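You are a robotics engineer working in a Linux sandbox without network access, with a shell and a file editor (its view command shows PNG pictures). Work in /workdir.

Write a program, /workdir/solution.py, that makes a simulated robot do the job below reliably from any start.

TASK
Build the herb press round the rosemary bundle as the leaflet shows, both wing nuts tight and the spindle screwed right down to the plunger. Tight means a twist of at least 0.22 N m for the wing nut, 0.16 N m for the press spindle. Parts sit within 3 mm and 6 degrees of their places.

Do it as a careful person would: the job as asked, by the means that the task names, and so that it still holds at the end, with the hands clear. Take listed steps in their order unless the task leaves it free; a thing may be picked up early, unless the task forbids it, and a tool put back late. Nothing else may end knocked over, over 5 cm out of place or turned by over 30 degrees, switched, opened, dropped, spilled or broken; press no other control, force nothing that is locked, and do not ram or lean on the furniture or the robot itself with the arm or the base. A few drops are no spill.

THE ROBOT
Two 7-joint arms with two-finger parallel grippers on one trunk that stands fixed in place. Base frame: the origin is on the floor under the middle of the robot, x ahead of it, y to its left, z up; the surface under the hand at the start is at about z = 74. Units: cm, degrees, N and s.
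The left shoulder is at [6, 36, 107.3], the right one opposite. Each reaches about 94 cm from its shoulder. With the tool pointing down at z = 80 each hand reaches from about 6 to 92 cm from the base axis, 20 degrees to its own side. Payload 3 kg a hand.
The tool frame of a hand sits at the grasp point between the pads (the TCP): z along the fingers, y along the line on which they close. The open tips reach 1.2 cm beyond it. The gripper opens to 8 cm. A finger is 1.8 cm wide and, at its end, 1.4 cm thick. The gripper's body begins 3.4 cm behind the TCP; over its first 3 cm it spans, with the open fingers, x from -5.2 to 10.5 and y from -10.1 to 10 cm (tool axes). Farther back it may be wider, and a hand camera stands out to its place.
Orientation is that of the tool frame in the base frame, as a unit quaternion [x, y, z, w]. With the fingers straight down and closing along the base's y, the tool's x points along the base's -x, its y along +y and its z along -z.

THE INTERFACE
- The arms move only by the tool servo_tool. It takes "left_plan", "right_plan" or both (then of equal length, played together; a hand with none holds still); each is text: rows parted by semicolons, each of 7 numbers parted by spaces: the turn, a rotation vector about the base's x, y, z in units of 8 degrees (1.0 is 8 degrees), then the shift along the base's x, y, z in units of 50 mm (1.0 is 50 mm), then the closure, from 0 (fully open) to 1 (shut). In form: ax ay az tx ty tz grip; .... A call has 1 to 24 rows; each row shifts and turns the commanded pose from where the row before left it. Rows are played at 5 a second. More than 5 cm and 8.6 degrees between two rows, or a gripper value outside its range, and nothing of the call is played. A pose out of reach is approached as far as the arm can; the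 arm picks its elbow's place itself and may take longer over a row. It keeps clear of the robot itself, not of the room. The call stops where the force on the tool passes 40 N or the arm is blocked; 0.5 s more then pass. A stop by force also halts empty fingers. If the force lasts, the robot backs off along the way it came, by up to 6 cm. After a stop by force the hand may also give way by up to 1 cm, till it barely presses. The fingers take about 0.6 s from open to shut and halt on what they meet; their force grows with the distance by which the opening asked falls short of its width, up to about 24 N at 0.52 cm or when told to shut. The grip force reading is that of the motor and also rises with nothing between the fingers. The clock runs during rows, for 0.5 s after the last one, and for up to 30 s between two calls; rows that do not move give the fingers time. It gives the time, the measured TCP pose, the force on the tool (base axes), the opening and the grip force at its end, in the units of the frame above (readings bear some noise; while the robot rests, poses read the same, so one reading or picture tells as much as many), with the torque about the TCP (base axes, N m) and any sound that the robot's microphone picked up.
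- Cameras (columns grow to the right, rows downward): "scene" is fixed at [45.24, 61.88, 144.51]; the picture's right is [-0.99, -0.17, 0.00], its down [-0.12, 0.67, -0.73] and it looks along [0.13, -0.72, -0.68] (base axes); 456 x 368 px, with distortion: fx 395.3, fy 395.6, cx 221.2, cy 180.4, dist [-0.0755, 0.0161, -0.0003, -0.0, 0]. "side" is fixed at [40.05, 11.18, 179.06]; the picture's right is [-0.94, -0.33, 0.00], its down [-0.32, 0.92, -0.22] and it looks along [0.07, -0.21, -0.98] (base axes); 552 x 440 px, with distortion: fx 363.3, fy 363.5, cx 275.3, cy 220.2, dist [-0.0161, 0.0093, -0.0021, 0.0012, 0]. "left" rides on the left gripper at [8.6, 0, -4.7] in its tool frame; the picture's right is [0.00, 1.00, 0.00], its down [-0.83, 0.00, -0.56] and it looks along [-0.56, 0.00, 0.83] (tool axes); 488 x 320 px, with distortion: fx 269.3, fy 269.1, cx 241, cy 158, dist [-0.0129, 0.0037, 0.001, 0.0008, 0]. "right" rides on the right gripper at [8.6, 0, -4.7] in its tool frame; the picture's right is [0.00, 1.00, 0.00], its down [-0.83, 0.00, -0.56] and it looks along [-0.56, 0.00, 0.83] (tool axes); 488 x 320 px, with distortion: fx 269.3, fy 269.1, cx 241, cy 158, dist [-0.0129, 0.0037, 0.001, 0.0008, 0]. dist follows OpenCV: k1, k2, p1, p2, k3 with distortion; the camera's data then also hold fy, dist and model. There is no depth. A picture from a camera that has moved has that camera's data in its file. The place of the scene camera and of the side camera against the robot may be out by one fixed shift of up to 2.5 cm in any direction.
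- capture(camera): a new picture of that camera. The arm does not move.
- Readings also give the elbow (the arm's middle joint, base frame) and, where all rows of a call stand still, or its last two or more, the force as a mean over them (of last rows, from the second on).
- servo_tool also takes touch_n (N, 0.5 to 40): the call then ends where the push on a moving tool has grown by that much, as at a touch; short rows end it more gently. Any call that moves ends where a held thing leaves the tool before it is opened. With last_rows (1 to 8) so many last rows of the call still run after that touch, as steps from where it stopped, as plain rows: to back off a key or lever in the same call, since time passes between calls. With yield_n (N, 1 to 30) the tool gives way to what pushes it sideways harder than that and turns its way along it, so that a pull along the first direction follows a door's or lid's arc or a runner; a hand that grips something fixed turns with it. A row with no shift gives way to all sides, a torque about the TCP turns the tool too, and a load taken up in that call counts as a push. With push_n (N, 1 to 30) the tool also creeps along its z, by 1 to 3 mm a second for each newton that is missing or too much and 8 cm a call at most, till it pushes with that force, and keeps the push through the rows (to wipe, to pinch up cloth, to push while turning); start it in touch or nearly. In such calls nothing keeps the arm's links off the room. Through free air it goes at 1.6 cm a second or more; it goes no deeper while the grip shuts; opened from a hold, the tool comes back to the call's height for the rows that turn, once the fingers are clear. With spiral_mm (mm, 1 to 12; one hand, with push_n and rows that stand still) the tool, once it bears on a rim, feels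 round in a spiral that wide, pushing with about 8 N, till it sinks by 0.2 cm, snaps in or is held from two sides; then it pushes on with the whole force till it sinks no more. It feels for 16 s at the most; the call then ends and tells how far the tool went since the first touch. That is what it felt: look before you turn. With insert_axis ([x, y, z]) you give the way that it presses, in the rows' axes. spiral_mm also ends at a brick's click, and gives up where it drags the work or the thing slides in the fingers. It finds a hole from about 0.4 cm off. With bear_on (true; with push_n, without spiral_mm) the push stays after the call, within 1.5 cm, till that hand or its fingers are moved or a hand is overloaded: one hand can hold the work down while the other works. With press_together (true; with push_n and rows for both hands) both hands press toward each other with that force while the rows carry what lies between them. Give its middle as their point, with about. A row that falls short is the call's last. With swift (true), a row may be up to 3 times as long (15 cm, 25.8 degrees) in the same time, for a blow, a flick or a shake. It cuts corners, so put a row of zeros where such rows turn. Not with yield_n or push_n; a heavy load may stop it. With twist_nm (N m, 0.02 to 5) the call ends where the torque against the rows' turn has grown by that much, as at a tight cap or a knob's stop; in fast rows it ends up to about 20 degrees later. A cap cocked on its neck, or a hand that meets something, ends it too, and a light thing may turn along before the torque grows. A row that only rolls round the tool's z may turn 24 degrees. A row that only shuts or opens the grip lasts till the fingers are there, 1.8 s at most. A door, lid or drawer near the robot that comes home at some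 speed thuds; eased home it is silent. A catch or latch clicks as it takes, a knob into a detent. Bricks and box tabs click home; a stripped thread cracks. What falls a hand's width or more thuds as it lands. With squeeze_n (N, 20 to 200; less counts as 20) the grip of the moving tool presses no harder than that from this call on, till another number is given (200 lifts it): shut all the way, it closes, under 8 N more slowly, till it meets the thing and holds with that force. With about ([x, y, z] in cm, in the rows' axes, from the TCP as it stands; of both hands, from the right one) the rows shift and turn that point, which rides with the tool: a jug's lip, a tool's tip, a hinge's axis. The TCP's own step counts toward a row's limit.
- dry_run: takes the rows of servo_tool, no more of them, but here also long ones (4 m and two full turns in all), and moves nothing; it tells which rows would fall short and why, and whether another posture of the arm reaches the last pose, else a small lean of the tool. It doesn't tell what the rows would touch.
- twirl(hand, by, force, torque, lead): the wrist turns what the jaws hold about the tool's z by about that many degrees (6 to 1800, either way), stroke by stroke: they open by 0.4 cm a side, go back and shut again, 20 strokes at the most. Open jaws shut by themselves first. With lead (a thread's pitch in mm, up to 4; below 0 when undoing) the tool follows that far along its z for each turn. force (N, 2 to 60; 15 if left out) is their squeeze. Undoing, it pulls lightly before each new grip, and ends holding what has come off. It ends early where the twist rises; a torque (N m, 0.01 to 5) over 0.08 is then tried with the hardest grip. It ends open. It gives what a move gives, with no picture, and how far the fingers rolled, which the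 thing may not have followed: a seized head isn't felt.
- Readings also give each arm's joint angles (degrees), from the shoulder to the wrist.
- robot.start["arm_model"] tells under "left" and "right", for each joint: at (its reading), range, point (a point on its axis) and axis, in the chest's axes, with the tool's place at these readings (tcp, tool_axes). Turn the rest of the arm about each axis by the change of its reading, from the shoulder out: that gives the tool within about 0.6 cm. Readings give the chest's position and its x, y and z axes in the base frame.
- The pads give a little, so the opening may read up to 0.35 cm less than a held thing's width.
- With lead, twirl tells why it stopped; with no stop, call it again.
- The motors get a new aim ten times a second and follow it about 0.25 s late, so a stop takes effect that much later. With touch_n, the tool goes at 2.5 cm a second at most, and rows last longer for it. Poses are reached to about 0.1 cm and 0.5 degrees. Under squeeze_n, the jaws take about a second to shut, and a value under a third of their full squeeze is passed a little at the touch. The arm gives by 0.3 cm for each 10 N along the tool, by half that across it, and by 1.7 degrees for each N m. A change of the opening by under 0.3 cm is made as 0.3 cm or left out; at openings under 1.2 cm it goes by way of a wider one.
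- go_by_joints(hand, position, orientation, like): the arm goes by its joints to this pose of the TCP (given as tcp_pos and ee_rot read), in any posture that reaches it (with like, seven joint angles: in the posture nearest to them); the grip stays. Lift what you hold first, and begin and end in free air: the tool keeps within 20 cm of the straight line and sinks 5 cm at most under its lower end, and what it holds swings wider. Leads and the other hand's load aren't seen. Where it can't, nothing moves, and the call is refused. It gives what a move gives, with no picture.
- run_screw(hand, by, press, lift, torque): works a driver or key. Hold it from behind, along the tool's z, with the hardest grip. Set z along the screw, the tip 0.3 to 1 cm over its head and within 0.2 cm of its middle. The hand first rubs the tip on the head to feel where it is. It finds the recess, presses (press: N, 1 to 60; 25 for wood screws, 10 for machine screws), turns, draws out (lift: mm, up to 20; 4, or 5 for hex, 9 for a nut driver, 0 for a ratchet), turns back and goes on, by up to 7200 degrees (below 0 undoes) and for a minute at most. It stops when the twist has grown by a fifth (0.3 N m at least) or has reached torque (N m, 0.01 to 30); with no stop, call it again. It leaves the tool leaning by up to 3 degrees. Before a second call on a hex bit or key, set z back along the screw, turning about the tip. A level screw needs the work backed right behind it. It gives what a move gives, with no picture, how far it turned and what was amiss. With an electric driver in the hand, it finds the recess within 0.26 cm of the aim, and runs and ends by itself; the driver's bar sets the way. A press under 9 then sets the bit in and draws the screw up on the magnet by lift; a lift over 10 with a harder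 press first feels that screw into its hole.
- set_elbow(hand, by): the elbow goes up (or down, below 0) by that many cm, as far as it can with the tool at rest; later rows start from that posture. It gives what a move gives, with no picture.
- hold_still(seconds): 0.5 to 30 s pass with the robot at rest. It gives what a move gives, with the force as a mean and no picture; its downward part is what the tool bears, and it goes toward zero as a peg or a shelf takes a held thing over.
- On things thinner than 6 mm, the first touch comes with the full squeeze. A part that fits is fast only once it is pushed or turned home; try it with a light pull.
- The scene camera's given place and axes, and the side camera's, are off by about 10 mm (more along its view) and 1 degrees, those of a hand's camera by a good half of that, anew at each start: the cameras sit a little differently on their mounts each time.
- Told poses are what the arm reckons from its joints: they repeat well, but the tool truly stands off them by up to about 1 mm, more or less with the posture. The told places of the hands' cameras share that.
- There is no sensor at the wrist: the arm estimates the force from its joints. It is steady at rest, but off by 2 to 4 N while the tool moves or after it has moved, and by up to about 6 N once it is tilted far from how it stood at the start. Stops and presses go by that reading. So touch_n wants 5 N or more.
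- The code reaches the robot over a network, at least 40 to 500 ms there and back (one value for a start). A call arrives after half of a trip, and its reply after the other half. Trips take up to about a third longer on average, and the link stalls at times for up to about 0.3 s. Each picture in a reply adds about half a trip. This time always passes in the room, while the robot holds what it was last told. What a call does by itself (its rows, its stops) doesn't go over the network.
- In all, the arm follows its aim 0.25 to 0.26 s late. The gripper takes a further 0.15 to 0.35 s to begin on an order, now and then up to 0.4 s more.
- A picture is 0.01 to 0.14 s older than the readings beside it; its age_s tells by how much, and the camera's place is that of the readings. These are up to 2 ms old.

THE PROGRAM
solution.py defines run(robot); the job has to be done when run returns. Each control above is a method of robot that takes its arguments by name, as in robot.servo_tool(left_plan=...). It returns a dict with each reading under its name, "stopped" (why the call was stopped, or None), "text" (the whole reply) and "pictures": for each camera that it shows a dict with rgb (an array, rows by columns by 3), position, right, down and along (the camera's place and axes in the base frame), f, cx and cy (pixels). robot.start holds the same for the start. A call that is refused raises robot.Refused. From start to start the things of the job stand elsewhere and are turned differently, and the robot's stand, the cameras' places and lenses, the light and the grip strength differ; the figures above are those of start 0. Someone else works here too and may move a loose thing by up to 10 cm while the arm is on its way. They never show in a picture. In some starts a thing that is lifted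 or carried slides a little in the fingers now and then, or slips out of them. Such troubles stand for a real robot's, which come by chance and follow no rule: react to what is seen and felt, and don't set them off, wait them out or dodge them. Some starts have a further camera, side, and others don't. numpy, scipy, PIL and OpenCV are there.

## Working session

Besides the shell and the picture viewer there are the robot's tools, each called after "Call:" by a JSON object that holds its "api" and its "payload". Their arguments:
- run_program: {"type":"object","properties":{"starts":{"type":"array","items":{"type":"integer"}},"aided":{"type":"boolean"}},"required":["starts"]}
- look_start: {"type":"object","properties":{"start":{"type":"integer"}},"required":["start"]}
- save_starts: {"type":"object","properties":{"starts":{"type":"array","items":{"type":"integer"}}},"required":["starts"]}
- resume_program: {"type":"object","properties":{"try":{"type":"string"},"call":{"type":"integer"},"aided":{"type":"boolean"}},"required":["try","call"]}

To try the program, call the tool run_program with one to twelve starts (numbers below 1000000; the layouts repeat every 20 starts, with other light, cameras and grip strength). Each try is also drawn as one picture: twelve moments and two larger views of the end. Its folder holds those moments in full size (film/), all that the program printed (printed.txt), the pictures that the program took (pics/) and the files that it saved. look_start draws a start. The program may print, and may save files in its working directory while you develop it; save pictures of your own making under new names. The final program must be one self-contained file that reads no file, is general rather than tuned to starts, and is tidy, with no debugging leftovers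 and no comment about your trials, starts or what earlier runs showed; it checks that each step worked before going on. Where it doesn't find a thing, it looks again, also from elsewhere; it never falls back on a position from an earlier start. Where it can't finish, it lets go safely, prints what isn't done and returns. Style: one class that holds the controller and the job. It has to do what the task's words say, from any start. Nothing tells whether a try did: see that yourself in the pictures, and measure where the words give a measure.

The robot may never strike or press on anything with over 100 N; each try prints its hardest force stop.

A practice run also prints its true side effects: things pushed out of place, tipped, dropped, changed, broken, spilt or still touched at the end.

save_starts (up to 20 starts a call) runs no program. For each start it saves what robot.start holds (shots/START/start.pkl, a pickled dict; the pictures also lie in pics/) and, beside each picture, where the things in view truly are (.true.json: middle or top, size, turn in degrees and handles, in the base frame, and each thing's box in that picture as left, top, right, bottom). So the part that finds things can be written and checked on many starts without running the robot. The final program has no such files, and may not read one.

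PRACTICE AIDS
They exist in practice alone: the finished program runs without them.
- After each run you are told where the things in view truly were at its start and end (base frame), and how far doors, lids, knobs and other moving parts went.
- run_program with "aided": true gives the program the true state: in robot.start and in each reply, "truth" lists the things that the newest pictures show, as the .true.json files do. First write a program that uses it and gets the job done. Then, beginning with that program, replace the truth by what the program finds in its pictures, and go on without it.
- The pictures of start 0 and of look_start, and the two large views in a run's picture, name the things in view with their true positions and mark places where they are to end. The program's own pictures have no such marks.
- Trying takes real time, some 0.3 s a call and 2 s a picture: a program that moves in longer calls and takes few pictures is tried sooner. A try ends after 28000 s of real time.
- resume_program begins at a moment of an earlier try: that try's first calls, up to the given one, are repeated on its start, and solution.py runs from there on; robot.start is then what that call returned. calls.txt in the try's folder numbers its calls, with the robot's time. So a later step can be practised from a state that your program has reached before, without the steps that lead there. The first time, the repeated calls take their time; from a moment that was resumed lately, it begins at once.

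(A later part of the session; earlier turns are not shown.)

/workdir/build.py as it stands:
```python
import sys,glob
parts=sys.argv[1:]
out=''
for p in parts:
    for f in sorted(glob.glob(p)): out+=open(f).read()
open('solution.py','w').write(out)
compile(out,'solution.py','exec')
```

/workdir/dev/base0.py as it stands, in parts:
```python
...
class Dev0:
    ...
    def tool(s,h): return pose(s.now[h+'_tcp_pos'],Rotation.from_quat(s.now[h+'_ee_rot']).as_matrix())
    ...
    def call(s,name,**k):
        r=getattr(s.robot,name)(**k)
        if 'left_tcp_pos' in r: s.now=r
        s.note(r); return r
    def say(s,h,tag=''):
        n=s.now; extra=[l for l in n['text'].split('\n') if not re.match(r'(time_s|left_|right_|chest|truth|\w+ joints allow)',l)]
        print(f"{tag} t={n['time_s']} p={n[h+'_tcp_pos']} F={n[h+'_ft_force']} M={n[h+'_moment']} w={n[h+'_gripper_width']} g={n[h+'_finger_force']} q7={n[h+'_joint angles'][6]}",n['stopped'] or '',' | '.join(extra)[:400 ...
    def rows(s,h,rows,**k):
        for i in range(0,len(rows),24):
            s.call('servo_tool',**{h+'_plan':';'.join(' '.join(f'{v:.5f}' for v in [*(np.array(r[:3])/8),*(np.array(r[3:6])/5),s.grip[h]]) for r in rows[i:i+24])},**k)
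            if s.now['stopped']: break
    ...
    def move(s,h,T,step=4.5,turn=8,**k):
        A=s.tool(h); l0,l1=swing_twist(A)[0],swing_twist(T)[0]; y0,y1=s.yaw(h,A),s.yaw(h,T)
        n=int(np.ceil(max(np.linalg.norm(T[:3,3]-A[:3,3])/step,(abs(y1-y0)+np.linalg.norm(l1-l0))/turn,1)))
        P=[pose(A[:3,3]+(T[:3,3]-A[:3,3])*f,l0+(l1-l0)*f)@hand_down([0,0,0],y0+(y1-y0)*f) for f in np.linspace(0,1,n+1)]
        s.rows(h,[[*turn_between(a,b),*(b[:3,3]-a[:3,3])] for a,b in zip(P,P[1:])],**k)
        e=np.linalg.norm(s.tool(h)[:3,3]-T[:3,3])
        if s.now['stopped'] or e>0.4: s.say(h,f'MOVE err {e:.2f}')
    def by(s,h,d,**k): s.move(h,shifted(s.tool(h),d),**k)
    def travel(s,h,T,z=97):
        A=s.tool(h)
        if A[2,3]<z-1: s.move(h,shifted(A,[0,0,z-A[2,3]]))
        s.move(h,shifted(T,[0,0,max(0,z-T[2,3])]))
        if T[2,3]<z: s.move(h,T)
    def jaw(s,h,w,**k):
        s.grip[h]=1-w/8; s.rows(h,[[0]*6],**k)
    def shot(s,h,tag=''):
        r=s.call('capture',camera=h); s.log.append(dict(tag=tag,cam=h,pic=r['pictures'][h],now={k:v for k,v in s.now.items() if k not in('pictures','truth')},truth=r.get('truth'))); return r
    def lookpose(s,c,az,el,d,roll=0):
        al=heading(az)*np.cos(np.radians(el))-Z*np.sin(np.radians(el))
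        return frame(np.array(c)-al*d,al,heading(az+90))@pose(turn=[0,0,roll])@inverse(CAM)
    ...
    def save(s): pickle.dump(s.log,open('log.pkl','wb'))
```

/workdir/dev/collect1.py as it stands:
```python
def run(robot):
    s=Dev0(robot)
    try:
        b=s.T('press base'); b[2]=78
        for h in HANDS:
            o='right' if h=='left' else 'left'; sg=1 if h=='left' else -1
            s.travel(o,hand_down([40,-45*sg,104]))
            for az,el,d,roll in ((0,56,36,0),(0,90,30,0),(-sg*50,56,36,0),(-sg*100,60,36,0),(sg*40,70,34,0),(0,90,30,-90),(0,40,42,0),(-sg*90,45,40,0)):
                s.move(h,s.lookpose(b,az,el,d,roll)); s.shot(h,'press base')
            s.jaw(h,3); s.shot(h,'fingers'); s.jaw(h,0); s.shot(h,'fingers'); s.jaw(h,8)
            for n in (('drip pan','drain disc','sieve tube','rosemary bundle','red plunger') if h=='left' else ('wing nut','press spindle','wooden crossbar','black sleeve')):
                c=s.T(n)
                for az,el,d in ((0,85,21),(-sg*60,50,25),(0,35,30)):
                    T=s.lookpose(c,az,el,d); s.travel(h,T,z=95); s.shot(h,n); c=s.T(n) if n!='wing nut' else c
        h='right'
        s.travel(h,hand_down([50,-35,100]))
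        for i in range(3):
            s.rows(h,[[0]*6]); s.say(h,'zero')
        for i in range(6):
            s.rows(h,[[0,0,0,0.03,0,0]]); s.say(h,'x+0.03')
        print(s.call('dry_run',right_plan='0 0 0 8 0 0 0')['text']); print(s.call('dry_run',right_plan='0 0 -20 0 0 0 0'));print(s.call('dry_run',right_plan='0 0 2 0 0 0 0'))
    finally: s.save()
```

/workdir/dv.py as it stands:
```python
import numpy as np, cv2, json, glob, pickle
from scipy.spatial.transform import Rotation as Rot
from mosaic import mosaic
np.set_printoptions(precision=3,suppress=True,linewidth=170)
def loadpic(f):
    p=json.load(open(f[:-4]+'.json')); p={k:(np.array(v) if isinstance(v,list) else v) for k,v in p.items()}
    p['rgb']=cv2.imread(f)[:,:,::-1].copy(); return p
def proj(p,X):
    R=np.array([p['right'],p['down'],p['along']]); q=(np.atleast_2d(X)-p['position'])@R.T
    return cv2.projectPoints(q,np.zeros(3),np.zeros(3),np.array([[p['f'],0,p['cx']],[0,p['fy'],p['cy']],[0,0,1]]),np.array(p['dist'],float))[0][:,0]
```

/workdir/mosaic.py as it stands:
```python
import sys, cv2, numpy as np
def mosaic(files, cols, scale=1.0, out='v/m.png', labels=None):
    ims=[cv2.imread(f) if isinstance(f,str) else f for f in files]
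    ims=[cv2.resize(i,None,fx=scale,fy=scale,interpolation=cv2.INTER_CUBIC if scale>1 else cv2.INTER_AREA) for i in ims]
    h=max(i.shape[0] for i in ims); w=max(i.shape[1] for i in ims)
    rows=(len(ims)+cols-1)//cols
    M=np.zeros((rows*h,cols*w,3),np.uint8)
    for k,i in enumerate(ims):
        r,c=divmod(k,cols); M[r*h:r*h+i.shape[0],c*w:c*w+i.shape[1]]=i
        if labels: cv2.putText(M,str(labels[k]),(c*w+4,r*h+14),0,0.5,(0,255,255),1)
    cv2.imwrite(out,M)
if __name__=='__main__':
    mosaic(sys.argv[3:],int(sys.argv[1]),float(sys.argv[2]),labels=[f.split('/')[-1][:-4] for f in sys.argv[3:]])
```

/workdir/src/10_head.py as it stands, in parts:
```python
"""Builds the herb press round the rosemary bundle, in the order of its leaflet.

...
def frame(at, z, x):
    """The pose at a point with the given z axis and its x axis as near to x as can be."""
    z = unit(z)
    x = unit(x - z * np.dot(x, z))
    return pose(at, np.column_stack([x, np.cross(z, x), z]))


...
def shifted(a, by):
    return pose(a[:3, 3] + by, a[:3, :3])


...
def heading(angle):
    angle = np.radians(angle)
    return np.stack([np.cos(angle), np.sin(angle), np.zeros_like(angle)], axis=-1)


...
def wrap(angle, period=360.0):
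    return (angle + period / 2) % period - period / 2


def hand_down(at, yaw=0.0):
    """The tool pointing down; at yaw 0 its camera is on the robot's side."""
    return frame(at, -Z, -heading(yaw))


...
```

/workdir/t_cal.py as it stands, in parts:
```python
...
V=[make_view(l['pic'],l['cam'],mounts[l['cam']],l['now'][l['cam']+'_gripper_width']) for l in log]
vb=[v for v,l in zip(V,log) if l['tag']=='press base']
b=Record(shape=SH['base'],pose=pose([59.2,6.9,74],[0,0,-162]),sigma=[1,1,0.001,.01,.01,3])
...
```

View /workdir/v/a.png

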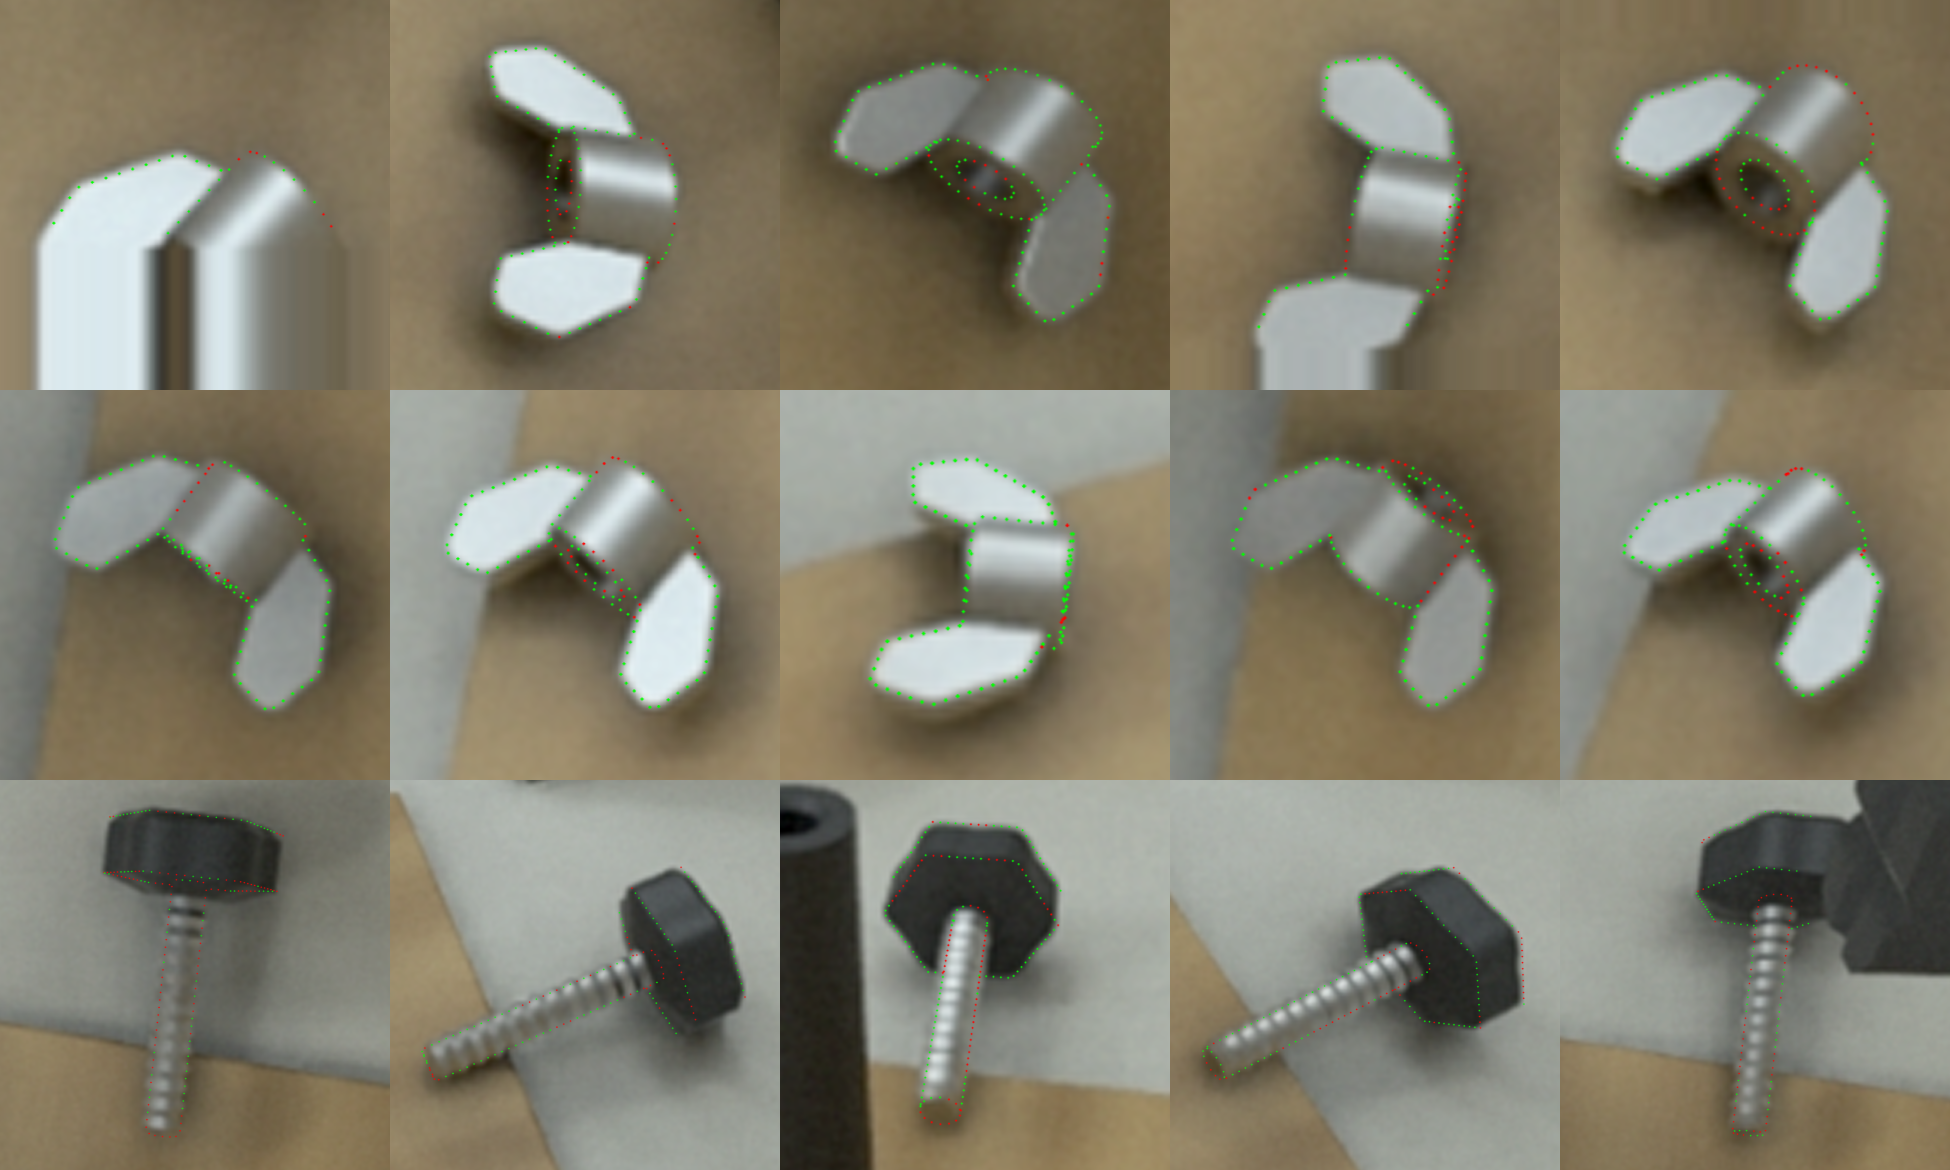

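```bash
cd /workdir
cat > dev/exp1.py <<'E'
def run(robot):
    s=Dev0(robot)
    try:
        B=s.T('press base'); B[2]=74; by=s.truth['press base'][0]['yaw']; by=wrap(by,180)
        s.travel('right',hand_down([45,-30,100]))
        def watch(o,c,tag,az,el=40,d=30):
            s.travel(o,s.lookpose(c,az,el,d),z=98); s.shot(o,tag)
        def pick(h,T,w,name):
            s.grip[h]=1-w/8; s.travel(h,shifted(T,[0,0,6]),z=95); s.move(h,T,touch_n=8); s.jaw(h,0); s.say(h,name+' grip'); s.by(h,[0,0,95-T[2,3]]); s.call('hold_still',seconds=0.5); s.say(h,' lifted'); s.shot(h,name+' held')
        def put(h,T,w,name,over=1.5,z=97):
            s.travel(h,shifted(T,[0,0,over]),z=z); s.say(h,' over'); s.move(h,shifted(T,[0,0,-0.3]),touch_n=6,step=0.3); s.say(h,f' down want z={T[2,3]:.2f}'); s.rows(h,[[0]*6]*2); s.say(h,' rest'); s.jaw(h,w); s.say(h,' open'); s.by(h,[0,0,95-s.tool(h)[2,3]]); s.shot(h,name+' put'); print('   ',{k:v for k,v in s.truth[name][0].items() if k in('centre','tilt','yaw')})
        h='left'
        pick(h,hand_down(s.T('drip pan')+[0,4.95,1.0],0),3,'drip pan')
        put(h,hand_down(B+heading(by+90)*4.95+[0,0,4.0],by),2,'drip pan')
        y=wrap(by+45,90)
        pick(h,hand_down(s.T('drain disc')*[1,1,0]+[0,0,74.8+2.1],0),8,'drain disc')
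        put(h,hand_down(B+[0,0,1.8+2.1],y),6.5,'drain disc',2)
        pick(h,hand_down(s.T('sieve tube')*[1,1,0]+[0,0,74.8+5.2],0),7,'sieve tube')
        put(h,hand_down(B+[0,0,3.0+5.2],y),6.5,'sieve tube')
        pick(h,hand_down(s.T('rosemary bundle')*[1,1,0]+[0,0,74.8+4.6],0),6.5,'rosemary bundle')
        put(h,hand_down(B+[0,0,9+1.2+0.5],y),5.5,'rosemary bundle',4)
        pick(h,hand_down(s.T('red plunger')*[1,1,0]+[0,0,74.8+3.2],0),4,'red plunger')
        put(h,hand_down(B+[0,0,8+3.2],y),3.5,'red plunger',2)
        s.travel(h,hand_down([45,35,100]))
        h='right'
        S=[s.T('black sleeve',i) for i in(0,1)]
        for i in (0,1):
            pick(h,hand_down(S[i]*[1,1,0]+[0,0,74.8+11],90),4,'black sleeve'); s.by(h,[0,0,3]); s.shot(h,'after sleeve')
            T=hand_down(B+heading(by)*7.8*(1-2*i)+[0,0,1.4+11],by)
            s.travel(h,shifted(T,[0,0,14.5]),z=101); s.shot(h,'over rod'); s.move(h,shifted(T,[0,0,11]),touch_n=6,step=0.4); s.say(h,' on rod'); 
            if s.now['stopped']:
                s.rows(h,[[0]*6]*2,push_n=6,spiral_mm=4); s.say(h,' spiral')
            s.move(h,shifted(T,[0,0,-.3]),touch_n=8,step=1); s.say(h,f' down want {T[2,3]}'); s.jaw(h,4); s.by(h,[0,0,10]); s.shot(h,'sleeve put'); print(s.truth['black sleeve'])
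        cy=wrap(s.truth['wooden crossbar'][0]['yaw']-90,180)+90
        pick(h,hand_down(s.T('wooden crossbar')*[1,1,0]+[0,0,74.8+1.4],cy),5.5,'wooden crossbar')
        put(h,hand_down(B+[0,0,12.4+1.4],by),5,'wooden crossbar',3.5)
    finally: s.save()
E
python3 build.py src/10_head.py dev/base0.py dev/exp1.py; echo "
_r=run
def run(robot):
    import io,contextlib
    with open('out.txt','w') as f, contextlib.redirect_stdout(f): _r(robot)
" > dev/quiet.py; python3 build.py src/10_head.py dev/base0.py dev/exp1.py dev/quiet.py
```

```text
(no output)
```

Call:
{"api": "run_program", "payload": {"starts": [2], "aided": true}}

```text
start 2: the program ran to its end; ended at 213 s after 129 calls; force stops 0; side effects: none; picture: runs/006_start2/film.png
truly, at the start (base frame, cm): press base middle [59.2, 6.9, 81.5], turned -162.0 degrees; drip pan middle [41.6, 32.2, 76.4], turned 89.0 degrees; drain disc middle [61.1, 45.4, 75.8], turned 11.0 degrees; sieve tube middle [52.5, 36.2, 77.8], turned -72.0 degrees; rosemary bundle middle [61.4, 36.2, 77.3], turned -134.0 degrees; red plunger middle [61.3, 27.1, 76.5], turned 116.0 degrees; wooden crossbar middle [44.9, -23.6, 75.7], turned 104.0 degrees; black sleeve middle [63.3, -22.2, 80.3], turned -99.0 degrees; black sleeve middle [62.2, -29.1, 80.3], turned -99.0 degrees; wing nut middle [54.5, -18.2, 75.6], turned -127.0 degrees; wing nut middle [56.0, -29.5, 75.6], turned -130.0 degrees; press spindle middle [72.4, -31.3, 75.9], turned 174.0 degrees; parts board middle [55.0, -30.0, 76.1], turned -99.0 degrees; parts board middle [51.7, 36.3, 74.4], turned -90.0 degrees
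truly, at the end (base frame, cm): press base middle [59.2, 6.9, 81.5], turned -162.0 degrees; drip pan middle [59.2, 6.9, 77.2], turned 106.0 degrees; drain disc middle [59.3, 6.8, 77.0], turned -16.0 degrees; sieve tube middle [50.8, 43.6, 77.8], turned -69.0 degrees; rosemary bundle middle [59.4, 6.9, 79.7], turned -161.0 degrees; red plunger middle [59.2, 6.8, 83.9], turned 89.0 degrees; wooden crossbar middle [59.2, 6.9, 87.5], turned 18.0 degrees; black sleeve middle [66.6, 9.4, 81.1], turned -172.0 degrees; black sleeve middle [51.7, 4.5, 81.1], turned -171.0 degrees; wing nut middle [54.6, -18.0, 75.6], turned -127.0 degrees; wing nut middle [56.1, -29.3, 75.6], turned -130.0 degrees; press spindle middle [72.3, -31.3, 75.9], turned 174.0 degrees; parts board middle [51.7, 36.3, 74.4], turned -90.0 degrees; leaflet middle [87.5, 0.1, 87.3], turned -93.0 degrees; parts board middle [54.9, -30.0, 76.1], turned -99.0 degrees
```

```bash
cd /workdir; cat > show.py <<'E'
from dv import *
import sys
d=sorted(glob.glob(f'runs/{sys.argv[1]}*'))[0]
log=pickle.load(open(d+'/log.pkl','rb'))
idx=eval(sys.argv[4]) if len(sys.argv)>4 else range(len(log))
mosaic([(255*(log[i]['pic']['rgb'][::-1,::-1,::-1]/255.)**.8).astype(np.uint8) for i in idx],int(sys.argv[2]),float(sys.argv[3]),'v/a.png',[f"{i} {log[i]['tag']}" for i in idx])
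E
cut -c1-330 runs/006*/out.txt; python3 show.py 006 5 0.8
```

```text
drip pan grip t=9.0 p=[41.6, 37.18, 77.39] F=[0.3, 0.2, 1.2] M=[-0.13, 0.05, 0.0] w=0.36 g=33.8 q7=-4.5  
 lifted t=12.7 p=[41.68, 37.25, 95.03] F=[1.0, -0.8, -1.3] M=[0.12, 0.23, -0.03] w=0.36 g=34.0 q7=0.0  
 over t=18.9 p=[57.69, 11.69, 79.46] F=[1.2, -0.4, -1.6] M=[0.2, 0.25, -0.07] w=0.36 g=34.0 q7=49.9  
MOVE err 0.46 t=21.1 p=[57.74, 11.57, 78.15] F=[0.0, -0.5, 0.0] M=[0.0, -0.01, -0.19] w=0.36 g=33.8 q7=49.6 stopped in row 6 (left hand): the force on the tool changed by as much as was asked; the commanded pose now lies on the row's line, as far along as the tool got stopped in row 6 (left hand): the force on the tool changed b
 down want z=78.00 t=21.1 p=[57.74, 11.57, 78.15] F=[0.0, -0.5, 0.0] M=[0.0, -0.01, -0.19] w=0.36 g=33.8 q7=49.6 stopped in row 6 (left hand): the force on the tool changed by as much as was asked; the commanded pose now lies on the row's line, as far along as the tool got stopped in row 6 (left hand): the force on the tool chan
 rest t=22.3 p=[57.74, 11.57, 78.15] F=[0.5, -0.5, 0.2] M=[-0.04, 0.06, -0.14] w=0.36 g=34.2 q7=49.6  
 open t=23.6 p=[57.74, 11.57, 78.15] F=[-0.2, 0.0, 1.0] M=[-0.05, -0.05, -0.14] w=1.96 g=0.0 q7=49.8  
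    {'centre': [59.3, 6.9, 77.2], 'yaw': 106.0, 'tilt': 0}
drain disc grip t=34.5 p=[61.09, 45.34, 76.93] F=[0.4, -0.1, 0.6] M=[0.17, -0.07, 0.14] w=5.83 g=34.4 q7=-10.0  
 lifted t=37.6 p=[61.09, 45.34, 95.01] F=[-0.2, -0.2, 0.6] M=[0.0, 0.06, 0.05] w=5.83 g=34.4 q7=-9.7  
 over t=44.7 p=[59.18, 6.96, 80.0] F=[0.1, 0.3, 0.2] M=[0.21, 0.18, -0.03] w=5.83 g=33.9 q7=9.6  
MOVE err 0.54 t=47.4 p=[59.22, 6.85, 78.14] F=[0.4, 0.2, 1.1] M=[-0.05, 0.05, 0.1] w=5.83 g=33.7 q7=10.1 stopped in row 9 (left hand): the force on the tool changed by as much as was asked; the commanded pose now lies on the row's line, as far along as the tool got stopped in row 9 (left hand): the force on the tool changed by a
 down want z=77.90 t=47.4 p=[59.22, 6.85, 78.14] F=[0.4, 0.2, 1.1] M=[-0.05, 0.05, 0.1] w=5.83 g=33.7 q7=10.1 stopped in row 9 (left hand): the force on the tool changed by as much as was asked; the commanded pose now lies on the row's line, as far along as the tool got stopped in row 9 (left hand): the force on the tool changed
 rest t=48.6 p=[59.22, 6.85, 78.14] F=[0.2, -0.1, 1.5] M=[-0.02, 0.04, 0.1] w=5.83 g=34.3 q7=10.1  
 open t=49.9 p=[59.23, 6.83, 78.22] F=[1.2, 0.3, 2.9] M=[-0.02, 0.13, 0.03] w=6.53 g=0.1 q7=10.1  
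    {'centre': [59.2, 6.8, 77.0], 'yaw': -16.0, 'tilt': 0}
MOVE err 0.23 t=58.8 p=[52.57, 36.22, 80.22] F=[1.0, 0.5, 0.2] M=[-0.01, 0.36, 0.02] w=7.03 g=0.1 q7=1.1 stopped in row 2 (left hand): the force on the tool changed by as much as was asked; the commanded pose now lies on the row's line, as far along as the tool got stopped in row 2 (left hand): the force on the tool changed by a
sieve tube grip t=60.3 p=[52.56, 36.23, 80.22] F=[0.9, 0.5, 0.0] M=[-0.01, 0.37, 0.03] w=0.0 g=26.3 q7=1.1  
 lifted t=63.1 p=[52.52, 36.23, 95.22] F=[-0.1, -0.4, -0.2] M=[0.09, 0.08, 0.04] w=0.0 g=26.7 q7=0.0  
 over t=68.4 p=[59.15, 6.93, 83.63] F=[0.4, 0.2, 1.5] M=[-0.07, 0.08, -0.06] w=0.0 g=26.7 q7=8.8  
 down want z=82.20 t=70.3 p=[59.26, 6.87, 81.91] F=[1.6, -1.2, 2.2] M=[0.07, 0.19, -0.1] w=0.0 g=27.0 q7=8.9  
 rest t=71.5 p=[59.27, 6.89, 81.9] F=[1.4, -1.3, 2.2] M=[0.08, 0.17, -0.1] w=0.0 g=26.0 q7=8.9  
 open t=73.1 p=[59.27, 6.89, 81.9] F=[1.4, -1.2, 2.2] M=[0.08, 0.17, -0.1] w=6.48 g=0.0 q7=8.9  
    {'centre': [50.8, 43.6, 77.8], 'yaw': -69.0, 'tilt': 0}
rosemary bundle grip t=84.9 p=[61.31, 36.17, 79.36] F=[0.1, -0.2, -0.6] M=[-0.13, -0.04, -0.07] w=4.01 g=34.0 q7=0.5  
 lifted t=87.8 p=[61.34, 36.21, 94.98] F=[0.6, 0.1, -0.3] M=[0.06, 0.02, -0.05] w=4.01 g=33.6 q7=-0.2  
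 over t=92.4 p=[59.23, 6.87, 88.69] F=[0.1, 0.4, 0.4] M=[-0.04, -0.06, -0.09] w=4.01 g=33.8 q7=7.2  
 down want z=84.70 t=96.2 p=[59.23, 6.89, 84.34] F=[0.8, 0.2, 0.5] M=[-0.07, 0.18, 0.02] w=4.01 g=33.9 q7=8.3  
 rest t=97.4 p=[59.22, 6.89, 84.33] F=[0.6, 0.2, 0.4] M=[-0.06, 0.15, 0.02] w=4.01 g=34.4 q7=8.3  
 open t=98.8 p=[59.23, 6.9, 84.33] F=[-0.3, -0.2, 0.3] M=[-0.04, 0.05, -0.02] w=5.51 g=0.2 q7=7.8  
    {'centre': [59.4, 6.9, 79.7], 'yaw': -161.0, 'tilt': 0}
red plunger grip t=108.4 p=[61.26, 27.05, 77.98] F=[1.5, 0.0, 1.8] M=[-0.08, 0.3, -0.08] w=1.69 g=33.7 q7=12.9  
 lifted t=111.3 p=[61.22, 27.09, 94.96] F=[0.4, 0.3, 0.6] M=[-0.03, -0.01, -0.04] w=1.69 g=34.3 q7=10.3  
 over t=117.4 p=[59.2, 6.87, 87.24] F=[-0.4, 0.6, -0.4] M=[0.06, -0.16, -0.01] w=1.69 g=33.8 q7=7.7  
MOVE err 0.48 t=120.0 p=[59.21, 6.82, 85.37] F=[1.4, -0.1, 0.7] M=[-0.15, 0.05, -0.14] w=1.69 g=34.4 q7=8.2 stopped in row 8 (left hand): the force on the tool changed by as much as was asked; the commanded pose now lies on the row's line, as far along as the tool got stopped in row 8 (left hand): the force on the tool changed b
 down want z=85.20 t=120.0 p=[59.21, 6.82, 85.37] F=[1.4, -0.1, 0.7] M=[-0.15, 0.05, -0.14] w=1.69 g=34.4 q7=8.2 stopped in row 8 (left hand): the force on the tool changed by as much as was asked; the commanded pose now lies on the row's line, as far along as the tool got stopped in row 8 (left hand): the force on the tool chan
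 rest t=121.1 p=[59.21, 6.83, 85.37] F=[1.4, -0.1, 0.9] M=[-0.14, 0.06, -0.14] w=1.69 g=34.1 q7=8.2  
 open t=122.5 p=[59.21, 6.82, 85.37] F=[1.5, 0.1, 0.7] M=[-0.15, 0.07, -0.14] w=3.49 g=0.0 q7=8.2  
    {'centre': [59.2, 6.8, 83.9], 'yaw': 89.0, 'tilt': 0}
black sleeve grip t=136.7 p=[63.37, -22.18, 85.8] F=[-0.4, -1.7, 0.6] M=[0.32, 0.04, -0.11] w=1.79 g=34.2 q7=-74.6  
 lifted t=139.4 p=[63.3, -22.16, 95.01] F=[0.2, -0.1, 1.1] M=[0.16, 0.1, -0.15] w=1.79 g=34.1 q7=-75.2  
 on rod t=148.9 p=[66.6, 9.3, 97.32] F=[-0.3, 3.0, 0.5] M=[-0.17, 0.03, 0.0] w=1.79 g=34.1 q7=20.0  
MOVE err 0.51 t=154.4 p=[66.61, 9.29, 86.61] F=[-1.3, -0.7, 2.2] M=[-0.06, -0.05, 0.01] w=1.79 g=34.4 q7=20.1 stopped in row 12 (right hand): the force on the tool changed by as much as was asked; the commanded pose now lies on the row's line, as far along as the tool got stopped in row 12 (right hand): the force on the tool cha
 down want 86.4 t=154.4 p=[66.61, 9.29, 86.61] F=[-1.3, -0.7, 2.2] M=[-0.06, -0.05, 0.01] w=1.79 g=34.4 q7=20.1 stopped in row 12 (right hand): the force on the tool changed by as much as was asked; the commanded pose now lies on the row's line, as far along as the tool got stopped in row 12 (right hand): the force on the tool c
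[{'name': 'black sleeve', 'centre': [66.6, 9.4, 81.1], 'size': [1.9, 1.9, 11.0], 'yaw': -172.0, 'tilt': 0, 'foot_top_z': [75.6, 86.6]}, {'name': 'black sleeve', 'centre': [62.2, -29.1, 80.3], 'size': [1.9, 1.9, 11.0], 'yaw': -99.0, 'tilt': 0, 'foot_top_z': [74.8, 85.8]}]
black sleeve grip t=165.9 p=[62.21, -29.1, 85.79] F=[-0.4, 0.5, 1.7] M=[-0.08, 0.02, -0.09] w=1.8 g=33.4 q7=-80.0  
 lifted t=168.6 p=[62.26, -29.1, 95.01] F=[-1.5, 0.4, 1.6] M=[0.03, 0.05, 0.01] w=1.8 g=33.8 q7=-81.3  
 on rod t=178.2 p=[51.8, 4.46, 97.39] F=[-1.4, 0.6, 3.2] M=[-0.1, -0.02, -0.16] w=1.8 g=33.5 q7=28.1  
MOVE err 0.47 t=183.8 p=[51.8, 4.47, 86.57] F=[-2.2, 0.1, 3.1] M=[-0.09, -0.15, -0.21] w=1.8 g=34.1 q7=30.0 stopped in row 12 (right hand): the force on the tool changed by as much as was asked; the commanded pose now lies on the row's line, as far along as the tool got stopped in row 12 (right hand): the force on the tool chang
 down want 86.4 t=183.8 p=[51.8, 4.47, 86.57] F=[-2.2, 0.1, 3.1] M=[-0.09, -0.15, -0.21] w=1.8 g=34.1 q7=30.0 stopped in row 12 (right hand): the force on the tool changed by as much as was asked; the commanded pose now lies on the row's line, as far along as the tool got stopped in row 12 (right hand): the force on the tool cha
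[{'name': 'black sleeve', 'centre': [66.6, 9.4, 81.1], 'size': [1.9, 1.9, 11.0], 'yaw': -172.0, 'tilt': 0, 'foot_top_z': [75.6, 86.6]}, {'name': 'black sleeve', 'centre': [51.7, 4.5, 81.1], 'size': [1.9, 1.9, 11.0], 'yaw': -171.0, 'tilt': 0, 'foot_top_z': [75.6, 86.6]}]
wooden crossbar grip t=196.4 p=[44.88, -23.62, 76.18] F=[1.0, 0.8, 1.0] M=[-0.16, 0.15, -0.1] w=3.18 g=34.3 q7=-79.8  
 lifted t=199.5 p=[44.91, -23.67, 94.96] F=[-0.6, 0.3, -0.6] M=[-0.04, 0.0, -0.14] w=3.18 g=34.4 q7=-88.9  
 over t=205.3 p=[59.2, 6.96, 91.42] F=[-0.1, 0.5, 2.1] M=[-0.07, 0.12, -0.16] w=3.18 g=34.4 q7=26.5  
MOVE err 0.48 t=209.0 p=[59.26, 6.96, 87.97] F=[-1.3, 0.3, 1.2] M=[-0.02, -0.1, -0.12] w=3.18 g=34.1 q7=27.2 stopped in row 14 (right hand): the force on the tool changed by as much as was asked; the commanded pose now lies on the row's line, as far along as the tool got stopped in row 14 (right hand): the force on the tool chan
 down want z=87.80 t=209.0 p=[59.26, 6.96, 87.97] F=[-1.3, 0.3, 1.2] M=[-0.02, -0.1, -0.12] w=3.18 g=34.1 q7=27.2 stopped in row 14 (right hand): the force on the tool changed by as much as was asked; the commanded pose now lies on the row's line, as far along as the tool got stopped in row 14 (right hand): the force on the tool
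 rest t=210.2 p=[59.26, 6.96, 87.97] F=[-1.2, 0.1, 1.9] M=[-0.08, 0.06, -0.11] w=3.18 g=34.3 q7=27.2  
 open t=211.4 p=[59.17, 6.87, 87.97] F=[-1.2, 0.1, 1.4] M=[-0.02, -0.06, -0.13] w=4.98 g=0.1 q7=27.3  
    {'centre': [59.2, 6.9, 87.5], 'yaw': 18.0, 'tilt': 0}
```

View /workdir/v/a.png

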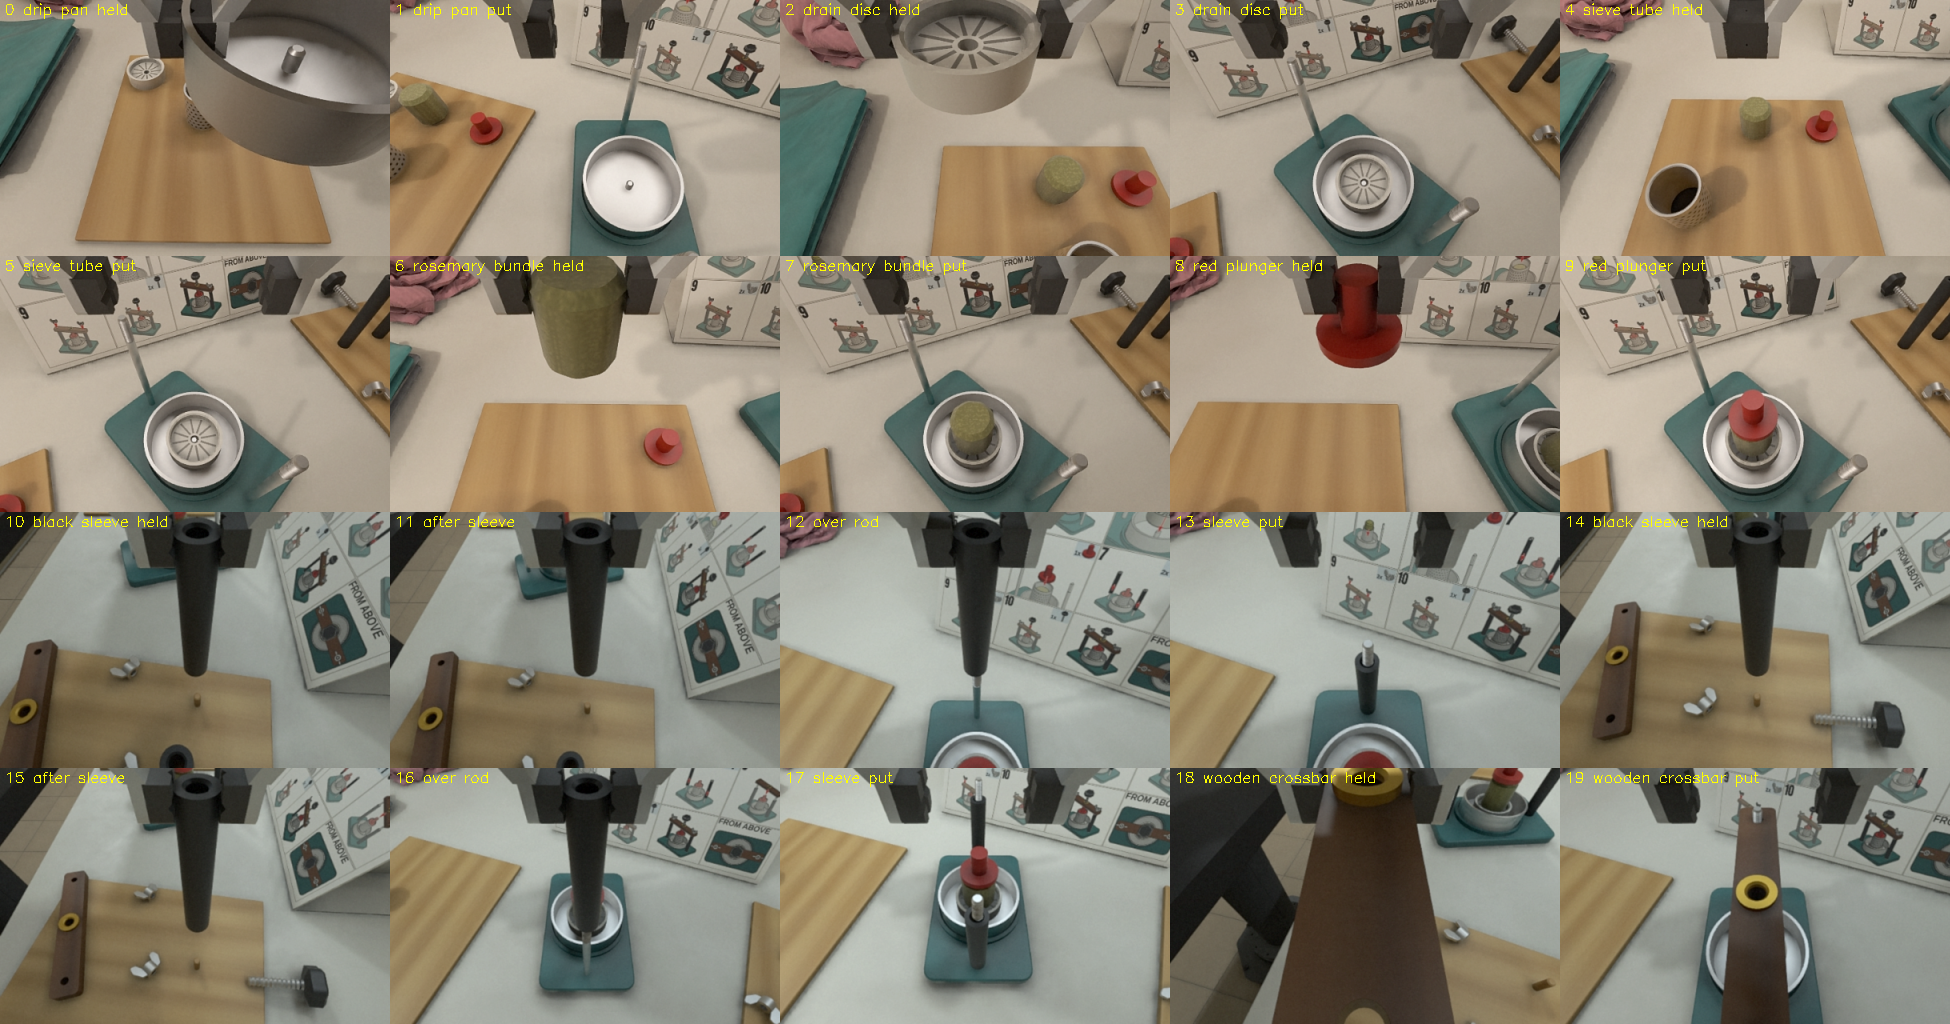

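```bash
cd /workdir
python3 - <<'E'
s=open('dev/base0.py').read()
s=s.replace("""n['stopped'] or '',' | '.join(extra)[:400])""","""'STOP' if n['stopped'] else '',' | '.join(extra).replace('the commanded pose now lies on the row\\'s line, as far along as the tool got','')[:420])""")
s=s.replace("if s.now['stopped'] or e>0.4:","if e>0.4 and not k:")
open('dev/base0.py','w').write(s)
E
cat > dev/exp2.py <<'E'
def run(robot):
    s=Dev0(robot)
    try:
        B=np.array([59.2,6.88,74]); by=18; h='right'
        def nut(): print('   ',[{k:v for k,v in t.items() if k in('centre','tilt','yaw')} for t in s.truth['wing nut']+s.truth['press base']])
        rod=B+heading(by)*-7.8+[0,0,15]
        s.travel('left',s.lookpose(rod+[0,0,1],-90,15,20),z=98)
        T=hand_down(np.array([54.6,-18.0,76.15])+0.3*heading(143),143)
        s.grip[h]=1-5.5/8; s.travel(h,shifted(T,[0,0,4]),z=95); s.move(h,T,touch_n=8); s.jaw(h,0); s.say(h,'grip'); s.by(h,[0,0,19]); s.say(h,'up'); s.shot(h,'held')
        z=heading(by+90); P=frame(rod+[0,0,1.4]-0.5*z,z,-Z)
        s.travel(h,shifted(P,[0,0,1]),z=97); s.say(h,'over'); print(s.now['right_joint angles']); s.shot(h,'over'); s.shot('left','over'); nut()
        s.move(h,shifted(P,[0,0,-0.6]),touch_n=5,step=0.15); s.say(h,f'down {P[2,3]}'); s.shot('left','touch'); nut()
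    finally: s.save()
E
python3 build.py src/10_head.py dev/base0.py dev/exp2.py dev/quiet.py; tail -2 runs/006*/calls.txt
```

```text
128 212.7 s servo_tool
129 213.0 s capture
```

Call:
{"api": "resume_program", "payload": {"try": "runs/006_start2", "call": 129, "aided": true}}

```text
start 2: the program ran to its end; ended at 241 s after 15 calls; force stops 0; side effects: press nut0 is still touched; picture: runs/007_start2/film.png
truly, at the start (base frame, cm): press base middle [59.2, 6.9, 81.5], turned -162.0 degrees; drip pan middle [41.6, 32.2, 76.4], turned 89.0 degrees; drain disc middle [61.1, 45.4, 75.8], turned 11.0 degrees; sieve tube middle [52.5, 36.2, 77.8], turned -72.0 degrees; rosemary bundle middle [61.4, 36.2, 77.3], turned -134.0 degrees; red plunger middle [61.3, 27.1, 76.5], turned 116.0 degrees; wooden crossbar middle [44.9, -23.6, 75.7], turned 104.0 degrees; black sleeve middle [63.3, -22.2, 80.3], turned -99.0 degrees; black sleeve middle [62.2, -29.1, 80.3], turned -99.0 degrees; wing nut middle [54.5, -18.2, 75.6], turned -127.0 degrees; wing nut middle [56.0, -29.5, 75.6], turned -130.0 degrees; press spindle middle [72.4, -31.3, 75.9], turned 174.0 degrees; parts board middle [55.0, -30.0, 76.1], turned -99.0 degrees; parts board middle [51.7, 36.3, 74.4], turned -90.0 degrees
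truly, at the end (base frame, cm): press base middle [59.2, 6.9, 81.5], turned -162.0 degrees; drip pan middle [59.2, 6.9, 77.2], turned 106.0 degrees; drain disc middle [59.2, 6.9, 77.0], turned -16.0 degrees; sieve tube middle [50.8, 43.6, 77.8], turned -69.0 degrees; rosemary bundle middle [59.3, 6.9, 79.7], turned -161.0 degrees; red plunger middle [59.2, 6.8, 83.9], turned 88.0 degrees; wooden crossbar middle [59.1, 6.9, 87.5], turned 18.0 degrees; black sleeve middle [66.6, 9.4, 81.1], turned -172.0 degrees; black sleeve middle [51.7, 4.5, 81.1], turned -171.0 degrees; wing nut middle [51.8, 4.5, 89.9], turned -142.0 degrees; wing nut middle [56.1, -29.3, 75.6], turned -130.0 degrees; press spindle middle [72.3, -31.3, 75.9], turned 174.0 degrees; parts board middle [51.7, 36.3, 74.4], turned -90.0 degrees; leaflet middle [87.5, 0.1, 87.3], turned -93.0 degrees; parts board middle [54.9, -30.0, 76.1], turned -99.0 degrees
```

```bash
cd /workdir; ls runs; cat runs/007*/out.txt; tail -2 runs/007*/calls.txt; python3 show.py 007 2 1.5
```

```text
002_start5
003_start5
004_start0
005_start2
006_start2
007_start2
MOVE err 0.80 t=217.4 p=[51.85, 15.0, 97.95] F=[-4.0, 15.4, 1.5] M=[0.2, -0.06, 0.63] w=3.43 g=0.1 q7=-117.5  
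MOVE err 0.45 t=218.7 p=[51.95, 14.53, 97.49] F=[-5.2, 22.8, 7.3] M=[0.2, -0.07, 0.91] w=3.4 g=0.1 q7=-118.5  
MOVE err 1.38 t=222.7 p=[53.76, -16.64, 95.39] F=[-1.4, 0.9, -0.1] M=[-0.21, 0.0, 0.0] w=5.48 g=0.1 q7=-119.6  
grip t=228.6 p=[54.37, -17.82, 76.16] F=[-1.3, 0.4, 2.8] M=[-0.1, -0.01, -0.11] w=3.74 g=34.1 q7=-104.9  
up t=230.3 p=[54.35, -17.84, 95.12] F=[-0.8, 0.2, 0.8] M=[0.09, 0.19, -0.26] w=3.74 g=33.5 q7=-119.4  
over t=237.0 p=[51.95, 4.01, 91.39] F=[0.9, -2.7, 3.1] M=[-0.28, 0.0, -0.34] w=3.74 g=34.1 q7=-148.3  
[-12.1, 43.6, 37.6, 114.0, 76.4, 68.9, -148.3]
    [{'centre': [51.8, 4.5, 91.1], 'yaw': -144.0, 'tilt': 1}, {'centre': [56.1, -29.3, 75.6], 'yaw': -130.0, 'tilt': 90}, {'centre': [59.2, 6.9, 81.5], 'yaw': -162.0, 'tilt': 0}]
down 90.4 t=240.6 p=[51.92, 3.97, 90.12] F=[0.4, -1.9, 3.5] M=[-0.16, 0.1, -0.3] w=3.72 g=32.7 q7=-149.2 STOP stopped in row 10 (right hand): the force on the tool changed by as much as was asked; 
    [{'centre': [51.8, 4.5, 89.9], 'yaw': -142.0, 'tilt': 0}, {'centre': [56.1, -29.3, 75.6], 'yaw': -130.0, 'tilt': 90}, {'centre': [59.2, 6.9, 81.5], 'yaw': -162.0, 'tilt': 0}]
143 240.6 s servo_tool
144 240.8 s capture
```

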